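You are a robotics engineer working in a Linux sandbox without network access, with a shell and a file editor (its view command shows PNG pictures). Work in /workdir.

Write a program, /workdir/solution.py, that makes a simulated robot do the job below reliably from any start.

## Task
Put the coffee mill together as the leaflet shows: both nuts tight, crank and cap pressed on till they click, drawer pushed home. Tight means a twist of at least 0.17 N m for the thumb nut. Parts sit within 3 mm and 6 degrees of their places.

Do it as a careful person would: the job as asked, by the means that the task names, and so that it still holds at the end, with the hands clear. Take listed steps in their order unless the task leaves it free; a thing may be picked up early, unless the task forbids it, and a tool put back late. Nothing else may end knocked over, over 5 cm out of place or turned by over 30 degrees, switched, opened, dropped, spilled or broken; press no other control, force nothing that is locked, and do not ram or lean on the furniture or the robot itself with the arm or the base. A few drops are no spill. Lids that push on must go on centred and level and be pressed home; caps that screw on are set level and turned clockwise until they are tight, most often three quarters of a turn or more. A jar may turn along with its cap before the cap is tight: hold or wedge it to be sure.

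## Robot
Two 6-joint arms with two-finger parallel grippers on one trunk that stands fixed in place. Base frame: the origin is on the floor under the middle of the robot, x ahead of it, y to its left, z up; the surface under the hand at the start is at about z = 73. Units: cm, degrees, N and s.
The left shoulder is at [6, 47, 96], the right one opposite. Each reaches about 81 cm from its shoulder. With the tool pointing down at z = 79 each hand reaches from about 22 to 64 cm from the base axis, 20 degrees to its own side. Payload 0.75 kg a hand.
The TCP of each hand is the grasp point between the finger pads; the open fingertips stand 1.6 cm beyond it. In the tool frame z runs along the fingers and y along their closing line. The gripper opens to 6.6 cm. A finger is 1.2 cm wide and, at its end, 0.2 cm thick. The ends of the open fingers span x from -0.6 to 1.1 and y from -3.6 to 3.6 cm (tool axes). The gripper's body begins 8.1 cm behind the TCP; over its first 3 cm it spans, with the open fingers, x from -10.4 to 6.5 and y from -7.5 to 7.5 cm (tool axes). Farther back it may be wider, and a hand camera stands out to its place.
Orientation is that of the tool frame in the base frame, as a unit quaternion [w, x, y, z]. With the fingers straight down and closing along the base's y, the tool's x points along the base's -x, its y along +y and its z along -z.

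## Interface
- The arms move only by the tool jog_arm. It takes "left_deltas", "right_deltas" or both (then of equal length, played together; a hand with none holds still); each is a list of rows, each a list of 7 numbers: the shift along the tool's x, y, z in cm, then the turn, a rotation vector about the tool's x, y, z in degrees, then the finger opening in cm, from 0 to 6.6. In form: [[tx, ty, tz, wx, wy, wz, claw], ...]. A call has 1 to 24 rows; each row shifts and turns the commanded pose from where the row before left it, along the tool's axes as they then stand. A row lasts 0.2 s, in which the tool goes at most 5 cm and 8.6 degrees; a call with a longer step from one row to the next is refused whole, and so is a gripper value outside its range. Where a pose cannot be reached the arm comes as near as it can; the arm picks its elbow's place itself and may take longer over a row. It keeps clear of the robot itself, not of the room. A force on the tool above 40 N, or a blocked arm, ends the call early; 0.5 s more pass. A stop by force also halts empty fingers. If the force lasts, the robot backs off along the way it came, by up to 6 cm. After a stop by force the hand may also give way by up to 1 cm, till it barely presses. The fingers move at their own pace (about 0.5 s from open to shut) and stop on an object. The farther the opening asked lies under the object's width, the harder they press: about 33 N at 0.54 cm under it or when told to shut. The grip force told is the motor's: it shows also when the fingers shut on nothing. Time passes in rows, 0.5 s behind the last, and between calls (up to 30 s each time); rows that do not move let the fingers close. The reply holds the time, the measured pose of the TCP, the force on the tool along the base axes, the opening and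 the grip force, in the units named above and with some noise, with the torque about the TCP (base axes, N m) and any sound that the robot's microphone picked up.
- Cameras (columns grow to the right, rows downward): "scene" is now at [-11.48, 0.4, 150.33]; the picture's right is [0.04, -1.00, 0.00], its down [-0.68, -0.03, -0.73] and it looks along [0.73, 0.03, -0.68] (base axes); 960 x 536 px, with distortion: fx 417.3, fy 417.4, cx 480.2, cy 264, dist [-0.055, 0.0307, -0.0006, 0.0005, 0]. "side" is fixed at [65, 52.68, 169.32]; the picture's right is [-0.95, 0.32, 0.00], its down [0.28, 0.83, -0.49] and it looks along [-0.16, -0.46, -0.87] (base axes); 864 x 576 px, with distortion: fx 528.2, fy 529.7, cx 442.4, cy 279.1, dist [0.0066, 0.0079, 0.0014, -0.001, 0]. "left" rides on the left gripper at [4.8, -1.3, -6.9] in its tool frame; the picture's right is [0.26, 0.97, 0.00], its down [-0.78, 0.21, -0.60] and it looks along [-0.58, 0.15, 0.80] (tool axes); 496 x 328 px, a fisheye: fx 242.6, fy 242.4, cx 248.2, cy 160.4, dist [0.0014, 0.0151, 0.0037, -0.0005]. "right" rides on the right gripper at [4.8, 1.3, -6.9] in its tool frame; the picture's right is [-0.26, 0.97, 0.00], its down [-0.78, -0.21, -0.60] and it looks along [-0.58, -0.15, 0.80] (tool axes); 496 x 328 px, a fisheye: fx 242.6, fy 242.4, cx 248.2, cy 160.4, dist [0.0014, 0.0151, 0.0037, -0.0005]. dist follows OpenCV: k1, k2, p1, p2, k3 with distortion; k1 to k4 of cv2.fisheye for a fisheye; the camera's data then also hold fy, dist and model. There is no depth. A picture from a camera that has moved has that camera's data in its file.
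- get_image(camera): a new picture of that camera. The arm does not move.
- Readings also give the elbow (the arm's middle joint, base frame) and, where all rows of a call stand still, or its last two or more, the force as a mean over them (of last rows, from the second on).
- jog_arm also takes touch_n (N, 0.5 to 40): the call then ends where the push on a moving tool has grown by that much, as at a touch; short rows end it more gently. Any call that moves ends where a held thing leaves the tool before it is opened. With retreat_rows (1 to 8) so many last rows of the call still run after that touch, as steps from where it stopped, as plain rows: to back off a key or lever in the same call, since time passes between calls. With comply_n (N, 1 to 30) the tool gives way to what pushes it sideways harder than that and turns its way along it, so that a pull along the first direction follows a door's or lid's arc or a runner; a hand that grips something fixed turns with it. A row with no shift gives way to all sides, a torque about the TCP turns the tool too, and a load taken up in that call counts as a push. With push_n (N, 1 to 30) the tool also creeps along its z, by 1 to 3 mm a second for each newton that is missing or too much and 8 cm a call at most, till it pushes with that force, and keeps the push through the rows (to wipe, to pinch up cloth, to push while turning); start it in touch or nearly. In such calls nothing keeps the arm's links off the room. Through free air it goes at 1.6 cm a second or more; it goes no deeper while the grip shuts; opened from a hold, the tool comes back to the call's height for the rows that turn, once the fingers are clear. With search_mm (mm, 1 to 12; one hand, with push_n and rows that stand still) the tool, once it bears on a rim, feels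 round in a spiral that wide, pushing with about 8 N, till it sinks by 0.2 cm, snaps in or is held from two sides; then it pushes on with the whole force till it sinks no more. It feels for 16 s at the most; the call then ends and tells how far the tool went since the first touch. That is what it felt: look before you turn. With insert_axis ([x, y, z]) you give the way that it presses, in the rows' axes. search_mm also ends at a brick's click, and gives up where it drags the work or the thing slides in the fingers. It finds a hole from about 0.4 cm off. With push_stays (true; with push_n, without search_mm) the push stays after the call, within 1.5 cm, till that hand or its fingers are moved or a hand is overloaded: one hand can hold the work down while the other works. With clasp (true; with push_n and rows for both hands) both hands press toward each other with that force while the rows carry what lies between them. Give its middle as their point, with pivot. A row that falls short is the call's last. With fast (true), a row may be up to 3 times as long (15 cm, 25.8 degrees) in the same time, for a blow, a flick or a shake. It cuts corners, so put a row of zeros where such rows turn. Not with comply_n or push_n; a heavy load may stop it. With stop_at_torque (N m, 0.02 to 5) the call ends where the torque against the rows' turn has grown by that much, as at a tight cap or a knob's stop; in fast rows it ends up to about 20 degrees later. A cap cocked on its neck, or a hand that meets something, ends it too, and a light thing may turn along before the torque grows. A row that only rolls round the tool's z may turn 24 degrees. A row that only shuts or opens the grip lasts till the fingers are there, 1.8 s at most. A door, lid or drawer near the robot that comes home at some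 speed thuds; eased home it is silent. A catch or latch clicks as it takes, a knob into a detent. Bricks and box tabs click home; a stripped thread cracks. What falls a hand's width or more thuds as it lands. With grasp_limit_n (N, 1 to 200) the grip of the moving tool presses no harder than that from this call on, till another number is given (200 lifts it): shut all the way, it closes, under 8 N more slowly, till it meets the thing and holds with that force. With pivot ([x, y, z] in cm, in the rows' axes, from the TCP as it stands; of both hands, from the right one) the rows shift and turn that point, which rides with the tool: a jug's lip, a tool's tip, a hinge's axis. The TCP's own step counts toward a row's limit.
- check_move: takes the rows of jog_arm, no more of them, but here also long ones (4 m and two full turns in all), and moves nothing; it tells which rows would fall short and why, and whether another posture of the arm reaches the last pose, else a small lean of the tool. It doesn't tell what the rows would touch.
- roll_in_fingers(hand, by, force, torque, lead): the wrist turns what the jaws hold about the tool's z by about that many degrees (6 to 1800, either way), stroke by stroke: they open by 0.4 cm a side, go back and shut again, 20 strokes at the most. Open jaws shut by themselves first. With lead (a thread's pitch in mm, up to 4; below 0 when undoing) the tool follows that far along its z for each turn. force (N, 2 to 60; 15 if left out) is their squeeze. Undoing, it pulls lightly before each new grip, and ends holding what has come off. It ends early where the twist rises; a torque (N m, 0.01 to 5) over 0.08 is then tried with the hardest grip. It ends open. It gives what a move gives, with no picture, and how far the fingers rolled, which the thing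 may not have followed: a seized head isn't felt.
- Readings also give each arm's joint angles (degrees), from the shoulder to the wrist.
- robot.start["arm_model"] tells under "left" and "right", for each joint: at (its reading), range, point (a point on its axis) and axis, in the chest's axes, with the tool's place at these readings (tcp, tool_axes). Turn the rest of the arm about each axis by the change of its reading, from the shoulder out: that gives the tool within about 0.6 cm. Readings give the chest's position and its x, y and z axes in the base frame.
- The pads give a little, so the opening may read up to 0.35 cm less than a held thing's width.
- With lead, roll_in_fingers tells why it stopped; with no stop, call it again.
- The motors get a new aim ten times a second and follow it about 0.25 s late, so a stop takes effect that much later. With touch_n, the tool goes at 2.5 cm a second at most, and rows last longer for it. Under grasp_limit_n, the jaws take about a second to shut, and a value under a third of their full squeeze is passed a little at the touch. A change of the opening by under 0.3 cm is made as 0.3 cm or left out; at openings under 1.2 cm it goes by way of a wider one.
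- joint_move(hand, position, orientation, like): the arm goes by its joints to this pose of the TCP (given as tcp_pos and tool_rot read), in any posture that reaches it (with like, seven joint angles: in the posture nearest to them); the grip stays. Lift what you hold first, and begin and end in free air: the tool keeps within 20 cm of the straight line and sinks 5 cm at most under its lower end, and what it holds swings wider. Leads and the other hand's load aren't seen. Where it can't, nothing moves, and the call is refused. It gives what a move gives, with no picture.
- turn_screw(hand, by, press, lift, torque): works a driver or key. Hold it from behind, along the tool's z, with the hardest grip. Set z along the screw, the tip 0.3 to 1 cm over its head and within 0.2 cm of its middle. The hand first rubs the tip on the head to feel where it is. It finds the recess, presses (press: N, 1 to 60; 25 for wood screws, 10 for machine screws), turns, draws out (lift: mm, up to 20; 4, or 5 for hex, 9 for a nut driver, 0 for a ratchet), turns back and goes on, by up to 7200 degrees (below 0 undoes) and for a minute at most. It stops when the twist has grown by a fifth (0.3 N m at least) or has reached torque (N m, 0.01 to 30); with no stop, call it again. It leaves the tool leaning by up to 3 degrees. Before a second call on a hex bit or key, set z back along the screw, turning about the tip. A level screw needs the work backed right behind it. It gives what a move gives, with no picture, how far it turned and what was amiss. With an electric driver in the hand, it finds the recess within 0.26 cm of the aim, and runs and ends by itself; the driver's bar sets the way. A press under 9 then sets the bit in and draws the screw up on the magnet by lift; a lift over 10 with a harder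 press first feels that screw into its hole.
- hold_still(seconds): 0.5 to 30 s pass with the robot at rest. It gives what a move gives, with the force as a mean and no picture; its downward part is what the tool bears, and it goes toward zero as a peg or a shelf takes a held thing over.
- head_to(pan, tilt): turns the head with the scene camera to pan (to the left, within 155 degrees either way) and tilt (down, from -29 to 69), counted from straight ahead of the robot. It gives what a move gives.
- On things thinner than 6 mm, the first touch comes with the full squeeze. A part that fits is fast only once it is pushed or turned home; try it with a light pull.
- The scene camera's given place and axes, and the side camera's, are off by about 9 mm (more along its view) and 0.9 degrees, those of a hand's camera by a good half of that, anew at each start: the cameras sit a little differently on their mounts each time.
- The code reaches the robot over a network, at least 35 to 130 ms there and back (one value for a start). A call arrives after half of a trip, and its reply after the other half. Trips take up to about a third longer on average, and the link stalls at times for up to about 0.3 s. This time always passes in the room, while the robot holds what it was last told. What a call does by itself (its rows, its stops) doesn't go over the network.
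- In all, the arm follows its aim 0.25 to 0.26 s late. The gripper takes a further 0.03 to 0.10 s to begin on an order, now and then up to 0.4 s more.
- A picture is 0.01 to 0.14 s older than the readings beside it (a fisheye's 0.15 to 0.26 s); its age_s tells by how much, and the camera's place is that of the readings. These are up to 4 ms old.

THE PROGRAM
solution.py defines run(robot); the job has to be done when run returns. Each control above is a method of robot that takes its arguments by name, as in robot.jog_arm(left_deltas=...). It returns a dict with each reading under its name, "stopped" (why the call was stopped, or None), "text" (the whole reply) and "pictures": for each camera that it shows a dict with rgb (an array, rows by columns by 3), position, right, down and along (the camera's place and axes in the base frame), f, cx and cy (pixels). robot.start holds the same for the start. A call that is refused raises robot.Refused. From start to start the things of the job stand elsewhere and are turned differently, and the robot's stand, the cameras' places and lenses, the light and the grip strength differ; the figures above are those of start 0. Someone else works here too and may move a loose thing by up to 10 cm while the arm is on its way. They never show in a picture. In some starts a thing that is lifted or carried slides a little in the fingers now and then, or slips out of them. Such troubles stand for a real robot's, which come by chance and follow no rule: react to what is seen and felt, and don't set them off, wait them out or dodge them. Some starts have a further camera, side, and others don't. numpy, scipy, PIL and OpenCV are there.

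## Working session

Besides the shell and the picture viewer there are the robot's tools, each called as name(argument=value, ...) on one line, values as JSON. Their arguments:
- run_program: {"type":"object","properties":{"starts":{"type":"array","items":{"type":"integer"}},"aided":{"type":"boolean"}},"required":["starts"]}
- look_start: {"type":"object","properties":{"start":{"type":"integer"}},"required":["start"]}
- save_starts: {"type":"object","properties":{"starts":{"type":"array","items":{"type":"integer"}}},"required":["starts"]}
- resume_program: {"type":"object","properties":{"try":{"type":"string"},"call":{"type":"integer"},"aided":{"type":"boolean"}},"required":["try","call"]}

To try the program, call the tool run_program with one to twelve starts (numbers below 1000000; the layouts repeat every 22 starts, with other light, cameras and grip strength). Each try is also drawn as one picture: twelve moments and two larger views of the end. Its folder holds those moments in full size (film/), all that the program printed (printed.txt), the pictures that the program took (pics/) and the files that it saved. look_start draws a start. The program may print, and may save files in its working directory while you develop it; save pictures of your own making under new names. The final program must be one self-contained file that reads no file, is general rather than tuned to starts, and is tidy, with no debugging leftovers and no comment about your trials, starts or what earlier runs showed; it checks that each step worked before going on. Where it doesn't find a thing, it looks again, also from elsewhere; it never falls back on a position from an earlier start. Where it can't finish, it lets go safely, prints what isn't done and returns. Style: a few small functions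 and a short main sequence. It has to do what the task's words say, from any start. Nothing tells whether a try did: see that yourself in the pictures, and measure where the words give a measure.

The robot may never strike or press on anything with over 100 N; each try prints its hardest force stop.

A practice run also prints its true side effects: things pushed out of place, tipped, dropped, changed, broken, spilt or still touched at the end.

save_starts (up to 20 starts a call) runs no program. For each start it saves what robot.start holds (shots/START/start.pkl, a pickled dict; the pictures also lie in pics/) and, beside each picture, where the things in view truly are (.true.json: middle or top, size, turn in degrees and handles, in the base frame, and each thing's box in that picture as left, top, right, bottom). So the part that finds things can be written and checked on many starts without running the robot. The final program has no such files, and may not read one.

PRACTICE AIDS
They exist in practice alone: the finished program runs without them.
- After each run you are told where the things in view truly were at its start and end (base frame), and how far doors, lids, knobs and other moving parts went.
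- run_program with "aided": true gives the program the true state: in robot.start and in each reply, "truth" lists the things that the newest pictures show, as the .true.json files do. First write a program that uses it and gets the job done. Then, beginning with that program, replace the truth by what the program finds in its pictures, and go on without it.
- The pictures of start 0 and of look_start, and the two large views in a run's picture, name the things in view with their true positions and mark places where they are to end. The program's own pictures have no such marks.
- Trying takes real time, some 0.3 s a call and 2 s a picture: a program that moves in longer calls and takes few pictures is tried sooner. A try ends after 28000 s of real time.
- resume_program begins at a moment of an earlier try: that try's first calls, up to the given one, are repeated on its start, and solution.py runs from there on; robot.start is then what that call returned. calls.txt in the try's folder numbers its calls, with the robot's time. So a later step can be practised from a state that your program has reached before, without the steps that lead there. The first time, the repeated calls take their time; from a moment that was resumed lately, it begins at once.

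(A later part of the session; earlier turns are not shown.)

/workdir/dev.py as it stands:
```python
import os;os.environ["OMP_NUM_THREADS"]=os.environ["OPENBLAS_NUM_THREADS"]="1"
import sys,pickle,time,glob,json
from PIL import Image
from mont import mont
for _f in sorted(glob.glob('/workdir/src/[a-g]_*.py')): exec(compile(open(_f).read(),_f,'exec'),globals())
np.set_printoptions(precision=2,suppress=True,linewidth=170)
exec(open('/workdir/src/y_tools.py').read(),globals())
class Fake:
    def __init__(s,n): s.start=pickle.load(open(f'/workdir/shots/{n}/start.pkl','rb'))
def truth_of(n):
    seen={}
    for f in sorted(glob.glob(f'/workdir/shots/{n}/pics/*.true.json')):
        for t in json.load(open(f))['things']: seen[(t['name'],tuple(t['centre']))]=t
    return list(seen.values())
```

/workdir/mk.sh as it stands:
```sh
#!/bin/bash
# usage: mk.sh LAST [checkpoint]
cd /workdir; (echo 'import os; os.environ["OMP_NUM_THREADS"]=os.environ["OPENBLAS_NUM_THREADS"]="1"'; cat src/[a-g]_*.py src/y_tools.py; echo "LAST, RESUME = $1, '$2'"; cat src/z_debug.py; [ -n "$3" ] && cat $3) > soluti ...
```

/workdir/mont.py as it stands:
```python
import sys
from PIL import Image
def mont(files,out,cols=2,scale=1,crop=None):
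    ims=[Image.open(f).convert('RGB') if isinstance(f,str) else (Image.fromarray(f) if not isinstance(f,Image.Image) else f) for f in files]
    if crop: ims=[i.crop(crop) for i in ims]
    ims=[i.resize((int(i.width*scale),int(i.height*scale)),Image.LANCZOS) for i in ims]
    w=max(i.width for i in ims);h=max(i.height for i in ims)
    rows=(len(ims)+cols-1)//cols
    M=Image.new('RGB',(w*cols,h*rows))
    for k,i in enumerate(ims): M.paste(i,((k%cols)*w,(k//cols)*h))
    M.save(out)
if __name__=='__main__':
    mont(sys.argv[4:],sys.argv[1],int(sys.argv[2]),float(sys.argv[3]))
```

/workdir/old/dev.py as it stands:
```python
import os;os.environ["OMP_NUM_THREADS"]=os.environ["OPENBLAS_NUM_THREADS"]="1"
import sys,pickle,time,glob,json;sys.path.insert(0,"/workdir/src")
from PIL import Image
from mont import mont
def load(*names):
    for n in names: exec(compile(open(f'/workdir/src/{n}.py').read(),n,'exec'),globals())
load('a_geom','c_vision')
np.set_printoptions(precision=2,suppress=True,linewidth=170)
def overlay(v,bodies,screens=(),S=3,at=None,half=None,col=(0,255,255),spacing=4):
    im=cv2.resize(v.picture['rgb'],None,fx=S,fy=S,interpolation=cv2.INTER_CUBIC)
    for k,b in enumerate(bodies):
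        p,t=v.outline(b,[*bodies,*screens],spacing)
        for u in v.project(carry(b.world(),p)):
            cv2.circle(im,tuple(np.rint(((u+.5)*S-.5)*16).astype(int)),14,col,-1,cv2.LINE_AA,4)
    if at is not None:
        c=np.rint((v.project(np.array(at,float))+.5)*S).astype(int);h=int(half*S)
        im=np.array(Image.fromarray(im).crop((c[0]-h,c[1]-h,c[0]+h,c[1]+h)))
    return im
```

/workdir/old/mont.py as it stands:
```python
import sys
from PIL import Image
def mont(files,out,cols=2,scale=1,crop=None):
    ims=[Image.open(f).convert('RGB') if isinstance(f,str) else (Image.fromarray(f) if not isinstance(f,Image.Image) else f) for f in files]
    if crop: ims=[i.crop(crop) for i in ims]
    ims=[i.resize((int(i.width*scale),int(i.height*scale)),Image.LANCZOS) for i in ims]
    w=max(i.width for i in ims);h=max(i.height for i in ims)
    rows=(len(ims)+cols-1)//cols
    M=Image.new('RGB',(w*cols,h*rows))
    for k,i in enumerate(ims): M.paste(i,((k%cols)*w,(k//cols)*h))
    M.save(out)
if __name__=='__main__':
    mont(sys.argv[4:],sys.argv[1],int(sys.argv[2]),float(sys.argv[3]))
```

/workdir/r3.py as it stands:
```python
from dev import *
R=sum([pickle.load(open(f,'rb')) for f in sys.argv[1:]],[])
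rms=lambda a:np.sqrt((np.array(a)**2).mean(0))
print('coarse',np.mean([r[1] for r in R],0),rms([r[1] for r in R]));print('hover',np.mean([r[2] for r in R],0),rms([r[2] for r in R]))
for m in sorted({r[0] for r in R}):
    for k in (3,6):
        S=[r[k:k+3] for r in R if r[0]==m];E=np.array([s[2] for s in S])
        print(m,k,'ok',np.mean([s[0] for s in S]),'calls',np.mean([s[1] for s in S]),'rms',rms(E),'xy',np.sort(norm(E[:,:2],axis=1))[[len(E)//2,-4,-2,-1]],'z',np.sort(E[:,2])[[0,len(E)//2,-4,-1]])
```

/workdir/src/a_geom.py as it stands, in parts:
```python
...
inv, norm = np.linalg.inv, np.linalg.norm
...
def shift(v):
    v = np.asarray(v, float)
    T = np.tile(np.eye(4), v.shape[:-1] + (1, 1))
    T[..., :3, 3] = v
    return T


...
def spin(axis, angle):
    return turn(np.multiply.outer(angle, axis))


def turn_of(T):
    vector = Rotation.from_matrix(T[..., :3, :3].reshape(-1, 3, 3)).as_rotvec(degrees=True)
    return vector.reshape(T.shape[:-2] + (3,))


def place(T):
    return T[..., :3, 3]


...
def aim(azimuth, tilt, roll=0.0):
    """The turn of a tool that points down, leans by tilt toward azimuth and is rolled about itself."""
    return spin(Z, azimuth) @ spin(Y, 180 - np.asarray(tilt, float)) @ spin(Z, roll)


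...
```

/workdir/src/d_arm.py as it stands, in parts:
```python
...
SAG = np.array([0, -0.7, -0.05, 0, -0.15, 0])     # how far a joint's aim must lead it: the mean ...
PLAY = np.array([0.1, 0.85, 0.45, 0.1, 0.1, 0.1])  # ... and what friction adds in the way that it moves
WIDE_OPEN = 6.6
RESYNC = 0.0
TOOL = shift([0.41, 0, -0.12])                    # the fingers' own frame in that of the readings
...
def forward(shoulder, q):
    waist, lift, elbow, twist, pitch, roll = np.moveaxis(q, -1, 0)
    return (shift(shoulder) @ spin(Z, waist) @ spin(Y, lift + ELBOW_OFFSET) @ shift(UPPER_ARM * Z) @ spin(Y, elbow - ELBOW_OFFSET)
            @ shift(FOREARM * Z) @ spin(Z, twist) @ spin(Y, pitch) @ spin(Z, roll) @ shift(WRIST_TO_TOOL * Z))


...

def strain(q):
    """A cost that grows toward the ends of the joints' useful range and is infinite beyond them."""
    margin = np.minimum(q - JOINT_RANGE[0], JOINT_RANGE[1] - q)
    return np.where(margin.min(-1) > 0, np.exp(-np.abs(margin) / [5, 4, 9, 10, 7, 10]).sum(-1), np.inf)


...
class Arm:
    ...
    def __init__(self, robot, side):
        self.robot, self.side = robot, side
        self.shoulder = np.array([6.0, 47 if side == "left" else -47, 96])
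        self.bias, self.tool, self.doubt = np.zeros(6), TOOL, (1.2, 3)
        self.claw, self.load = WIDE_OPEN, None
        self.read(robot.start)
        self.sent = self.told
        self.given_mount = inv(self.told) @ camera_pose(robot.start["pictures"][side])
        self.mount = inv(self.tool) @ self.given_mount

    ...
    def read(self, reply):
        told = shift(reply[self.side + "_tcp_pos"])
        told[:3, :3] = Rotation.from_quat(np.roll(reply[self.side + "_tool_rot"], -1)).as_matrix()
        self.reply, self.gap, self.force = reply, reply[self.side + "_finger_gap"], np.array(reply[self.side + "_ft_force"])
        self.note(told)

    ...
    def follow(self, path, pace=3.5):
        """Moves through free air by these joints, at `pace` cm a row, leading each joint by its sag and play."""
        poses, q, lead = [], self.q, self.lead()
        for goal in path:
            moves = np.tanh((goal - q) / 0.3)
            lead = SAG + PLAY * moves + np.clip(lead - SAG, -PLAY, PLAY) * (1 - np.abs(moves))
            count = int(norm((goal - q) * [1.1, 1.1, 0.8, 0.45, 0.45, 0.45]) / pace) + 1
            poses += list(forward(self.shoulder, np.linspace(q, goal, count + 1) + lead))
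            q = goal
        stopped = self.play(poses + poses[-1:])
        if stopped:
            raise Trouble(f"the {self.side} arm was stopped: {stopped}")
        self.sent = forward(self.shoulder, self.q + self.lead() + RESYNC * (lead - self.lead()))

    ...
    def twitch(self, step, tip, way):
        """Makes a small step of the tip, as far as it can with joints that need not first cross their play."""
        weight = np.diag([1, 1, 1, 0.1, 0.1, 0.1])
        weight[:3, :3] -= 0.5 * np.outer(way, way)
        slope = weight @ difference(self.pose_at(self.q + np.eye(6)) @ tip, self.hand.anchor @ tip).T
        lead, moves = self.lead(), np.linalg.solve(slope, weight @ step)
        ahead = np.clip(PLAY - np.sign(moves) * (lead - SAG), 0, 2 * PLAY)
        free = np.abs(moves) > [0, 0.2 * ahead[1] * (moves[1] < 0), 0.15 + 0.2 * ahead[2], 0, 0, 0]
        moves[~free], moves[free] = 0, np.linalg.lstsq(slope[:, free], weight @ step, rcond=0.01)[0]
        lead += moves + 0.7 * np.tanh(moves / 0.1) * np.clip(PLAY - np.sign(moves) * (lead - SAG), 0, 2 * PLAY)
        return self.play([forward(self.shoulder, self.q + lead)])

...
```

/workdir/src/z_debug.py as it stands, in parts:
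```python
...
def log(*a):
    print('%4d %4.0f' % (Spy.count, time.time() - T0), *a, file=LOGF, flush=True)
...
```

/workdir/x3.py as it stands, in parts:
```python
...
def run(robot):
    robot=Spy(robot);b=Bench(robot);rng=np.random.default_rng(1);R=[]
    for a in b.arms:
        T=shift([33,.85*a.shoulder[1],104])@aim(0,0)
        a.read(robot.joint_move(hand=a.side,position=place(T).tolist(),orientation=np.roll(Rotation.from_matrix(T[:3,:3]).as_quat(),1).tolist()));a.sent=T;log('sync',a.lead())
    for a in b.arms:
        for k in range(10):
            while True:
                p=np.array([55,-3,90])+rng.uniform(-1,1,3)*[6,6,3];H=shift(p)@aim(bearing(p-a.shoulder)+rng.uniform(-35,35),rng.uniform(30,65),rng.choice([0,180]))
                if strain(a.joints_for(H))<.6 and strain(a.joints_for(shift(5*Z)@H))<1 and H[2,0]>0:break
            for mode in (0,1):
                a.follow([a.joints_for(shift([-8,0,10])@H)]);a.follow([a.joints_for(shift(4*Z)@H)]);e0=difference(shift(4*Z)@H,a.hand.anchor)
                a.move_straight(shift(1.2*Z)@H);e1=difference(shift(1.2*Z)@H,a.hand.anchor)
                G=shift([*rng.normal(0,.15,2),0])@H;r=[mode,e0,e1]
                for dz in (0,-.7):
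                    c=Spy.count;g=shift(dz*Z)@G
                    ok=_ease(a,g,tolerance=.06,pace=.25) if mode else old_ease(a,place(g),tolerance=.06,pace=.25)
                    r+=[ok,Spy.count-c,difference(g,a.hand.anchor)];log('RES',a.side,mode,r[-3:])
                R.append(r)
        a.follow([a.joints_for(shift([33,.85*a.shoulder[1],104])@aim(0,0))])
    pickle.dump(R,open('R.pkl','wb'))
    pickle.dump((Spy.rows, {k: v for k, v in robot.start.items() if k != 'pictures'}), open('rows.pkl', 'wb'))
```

```bash
cd /workdir; python3 - <<'EOF'
s=open('src/d_arm.py').read()
a=s.index('SAG = ');b=s.index('WIDE_OPEN =')
s=s[:a]+s[b:]
s=s.replace('''def strain(q):''','''def lag(q):
    """How far the joints' aims must lead them: the mean, and what friction adds in the way that they move."""
    reach = norm(place(forward(np.zeros(3), q))[:2]) / 60
    return np.array([0, 0.41 - 1.56 * reach, -0.5, 0, -0.1, 0]), np.array([0.11, 0.13 + 0.75 * reach, 0.4, 0.17, 0.14, 0.13])


def strain(q):''')
s=s.replace('''            moves = np.tanh((goal - q) / 0.3)
            lead = SAG + PLAY * moves + np.clip(lead - SAG, -PLAY, PLAY) * (1 - np.abs(moves))
''','''            moves, (sag, play) = np.tanh((goal - q) / 0.3), lag(goal)
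            lead = sag + play * moves + np.clip(lead - sag, -play, play) * (1 - np.abs(moves))
''')
s=s.replace('''        lead, moves = self.lead(), np.linalg.solve(slope, weight @ step)
''','''        lead, moves, (sag, play) = self.lead(), np.linalg.solve(slope, weight @ step), lag(self.q)
''').replace('PLAY','play').replace('SAG','sag')
s=s.replace('RESYNC = 0.0','RESYNC = 0.2')
s=s.replace('self.sent = self.told\n        self.given','self.sent = shift([0.15, 0, 0.6]) @ self.told @ spin(Y, 0.6)\n        self.given')
open('src/d_arm.py','w').write(s)
s=open('x3.py').read()
a=s.index("    for a in b.arms:\n        T=");c=s.index("    for a in b.arms:\n        for k")
s=s[:a]+"    for a in b.arms: log('sync',turn_of(a.sent@inv(aim(0,0))),a.lead())\n"+s[c:]
open('x3.py','w').write(s)
EOF
./mk.sh 0 "" x3.py
```

```text
1307 solution.py
```

run_program(starts=[0,1], aided=true)

```text
start 0: the program ran to its end; ended at 839 s after 601 calls; force stops 0; side effects: none; picture: runs/021_start0/film.png
truly, at the start (base frame, cm): burr spindle middle [65.2, 10.2, 79.5], turned -70.0 degrees; burr ring middle [40.7, -2.2, 74.9], turned 144.0 degrees; bean hopper middle [59.3, -12.5, 77.2], turned -173.0 degrees; hopper lid middle [41.8, -26.8, 75.4], turned -149.0 degrees; setting collar middle [50.7, -37.5, 73.6], turned -27.0 degrees; grounds drawer middle [44.7, 13.8, 76.4], turned -93.0 degrees; thumb nut middle [48.7, -13.7, 75.3], turned -56.0 degrees; thumb nut middle [52.2, -25.7, 75.3], turned 2.0 degrees; mill crank middle [58.5, 35.9, 74.8], turned 25.0 degrees; spindle cap middle [63.3, -35.6, 73.9], turned 179.0 degrees; mill box middle [55.5, 0.5, 79.1], turned -90.0 degrees; coffee mill board middle [54.5, 0.5, 73.7], turned -90.0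 degrees
truly, at the end (base frame, cm): burr spindle middle [65.2, 10.2, 79.5], turned -70.0 degrees; burr ring middle [40.7, -2.2, 74.9], turned 144.0 degrees; bean hopper middle [59.3, -12.5, 77.2], turned -173.0 degrees; hopper lid middle [41.8, -26.8, 75.4], turned -149.0 degrees; setting collar middle [50.7, -37.5, 73.6], turned -27.0 degrees; grounds drawer middle [44.7, 13.8, 76.4], turned -93.0 degrees; thumb nut middle [48.7, -13.7, 75.3], turned -56.0 degrees; thumb nut middle [52.2, -25.7, 75.3], turned 2.0 degrees; mill crank middle [58.5, 35.9, 74.8], turned 25.0 degrees; spindle cap middle [63.3, -35.6, 73.9], turned 179.0 degrees

start 1: the program ran to its end; ended at 781 s after 571 calls; force stops 0; side effects: none; picture: runs/021_start1/film.png
truly, at the start (base frame, cm): burr spindle middle [62.4, 26.7, 79.5], turned -98.0 degrees; burr ring middle [50.8, 29.4, 75.3], turned 32.0 degrees; bean hopper middle [54.5, -19.5, 77.2], turned 0.0 degrees; hopper lid middle [68.4, -28.9, 74.9], turned 98.0 degrees; setting collar middle [40.6, -19.6, 74.5], turned 63.0 degrees; grounds drawer middle [39.9, 14.0, 76.0], turned 177.0 degrees; thumb nut middle [44.5, -28.2, 75.3], turned -166.0 degrees; thumb nut middle [58.6, -38.0, 75.3], turned 157.0 degrees; mill crank middle [56.9, 33.1, 74.9], turned -75.0 degrees; spindle cap middle [42.7, -32.5, 75.4], turned -120.0 degrees; mill box middle [55.5, -4.5, 79.1], turned -90.0 degrees; coffee mill board middle [54.5, -4.5, 73.7], turned -90.0 degrees
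truly, at the end (base frame, cm): burr spindle middle [62.4, 26.7, 79.5], turned -98.0 degrees; burr ring middle [50.8, 29.4, 75.3], turned 32.0 degrees; bean hopper middle [54.5, -19.5, 77.2], turned 0.0 degrees; hopper lid middle [68.4, -28.9, 74.9], turned 98.0 degrees; setting collar middle [40.6, -19.6, 74.5], turned 63.0 degrees; grounds drawer middle [39.9, 14.0, 76.0], turned 177.0 degrees; thumb nut middle [44.5, -28.2, 75.3], turned -166.0 degrees; thumb nut middle [58.6, -38.0, 75.3], turned 157.0 degrees; mill crank middle [56.9, 33.1, 74.9], turned -75.0 degrees; spindle cap middle [42.7, -32.5, 75.4], turned -120.0 degrees
```

```bash
cd /workdir; python3 r3.py runs/021_start*/R.pkl; grep sync runs/021_start*/log.txt
```

```text
coarse [-0.01  0.   -0.02  0.03  0.09 -0.02] [0.11 0.11 0.18 0.3  0.31 0.16]
hover [-0.02 -0.02 -0.04 -0.    0.07 -0.01] [0.08 0.08 0.15 0.21 0.26 0.19]
0 3 ok 1.0 calls 6.325 rms [0.06 0.07 0.22 0.34 0.44 0.17] xy [0.06 0.15 0.18 0.2 ] z [-0.08  0.14  0.36  0.56]
0 6 ok 0.975 calls 5.625 rms [0.06 0.05 0.16 0.33 0.43 0.19] xy [0.06 0.13 0.15 0.15] z [-0.46  0.05  0.28  0.34]
1 3 ok 1.0 calls 5.8 rms [0.05 0.06 0.16 0.25 0.24 0.18] xy [0.06 0.13 0.19 0.19] z [-0.08  0.11  0.29  0.35]
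1 6 ok 1.0 calls 3.85 rms [0.06 0.04 0.16 0.24 0.25 0.17] xy [0.06 0.12 0.13 0.2 ] z [-0.05  0.11  0.33  0.45]
runs/021_start0/log.txt:   0    0 sync [ 0.69  1.06 -0.11] [ 0.38  0.43 -1.74 -0.46  1.69  0.38]
runs/021_start0/log.txt:   0    0 sync [-0.57  1.17  0.23] [-0.33  0.4  -1.69  0.38  1.74 -0.36]
runs/021_start1/log.txt:   0    0 sync [ 0.69  1.17 -0.11] [ 0.36  0.46 -1.83 -0.47  1.75  0.35]
runs/021_start1/log.txt:   0    0 sync [-0.69  1.17  0.34] [-0.37  0.29 -1.58  0.46  1.66 -0.41]
```

```bash
cd /workdir; grep -A16 "> pick left burr ring" runs/017_start0/log.txt | cut -c1-220; ls runs/017_start0/pics | tail -5; python3 mont.py v/a.png 2 1.5 $(ls runs/017_start0/pics/*left.png | tail -2) runs/017_start0/o_0124_locate.jpg
```

```text
 127  119 > pick left burr ring tilt 27 az -96 v depth 0.90
 128  120    jog l 2 claw 5.5  pos [32.9, 39.45, 104.12] F [3.0, -1.8, 0.4] M [0.14, 0.06, 0.03] gap 5.49 0.1 
 129  121    jog l 24 claw 5.5  pos [42.42, 3.78, 85.51] F [-7.5, 7.4, 1.0] M [0.16, 0.1, -0.1] gap 5.49 0.0 
 130  122    jog l 5 claw 5.5  pos [40.16, -2.1, 80.3] F [-6.6, 8.2, 2.3] M [0.15, 0.13, -0.13] gap 5.49 0.0 
 130  122   followed left q [-48.  49.  68. -28.  48. 114.] miss [ 0.32 -1.09  0.46 -0.27 -0.21  0.31] [0.32 0.07 0.91]
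 131  122    jog l 4 claw 5.5  pos [40.24, -1.51, 78.79] F [-0.9, 0.4, 4.4] M [0.15, 0.08, -0.12] gap 5.49 0.1 
 131  122   followed left q [-48.  49.  70. -30.  46. 116.] miss [-0.21  0.24 -1.26  0.4   0.07 -0.31] [ 0.27 -0.51  0.42]
 133  123    jog l 5 claw 5.5  pos [40.9, -2.75, 77.9] F [-4.2, 6.5, 4.1] M [0.1, 0.24, -0.02] gap 5.49 0.4 
 133  123   followed left q [-49.  52.  67. -29.  44. 116.] miss [ 0.25 -0.2   1.74 -0.1  -0.42  0.17] [-0.28  0.76 -0.75]
 134  124 > ease [-0.37  0.65 -1.67] {'tolerance': 0.15}
 135  124    jog l 1 claw 5.5  pos [40.66, -2.45, 77.21] F [4.4, -4.6, 0.3] M [0.17, 0.08, -0.07] gap 5.49 0.1 
 136  125    jog l 1 claw 5.5  pos [40.58, -2.32, 77.09] F [6.4, -8.8, 4.4] M [0.29, 0.17, -0.08] gap 5.46 0.0 
 137  125    jog l 1 claw 5.5  pos [40.54, -2.23, 76.96] F [5.7, -8.0, 4.8] M [0.31, 0.19, -0.14] gap 5.46 0.0 
 138  125    jog l 1 claw 5.5  pos [40.53, -2.19, 76.96] F [4.4, -6.4, 5.8] M [0.22, 0.16, -0.03] gap 5.42 0.1 
 139  126    jog l 1 claw 5.5  pos [40.53, -2.14, 76.95] F [5.3, -7.4, 7.1] M [0.28, 0.2, -0.08] gap 5.42 0.0 
 139  126   eased False left [ 0.12  0.25 -0.8 ]
 140  126    jog l 2 claw 0.0  pos [40.58, -1.66, 76.58] F [-6.1, 3.8, 4.8] M [-0.07, -0.13, 0.19] gap 0.87 33.1 
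152_right.png
162_left.json
162_left.png
164_left.json
164_left.png
```

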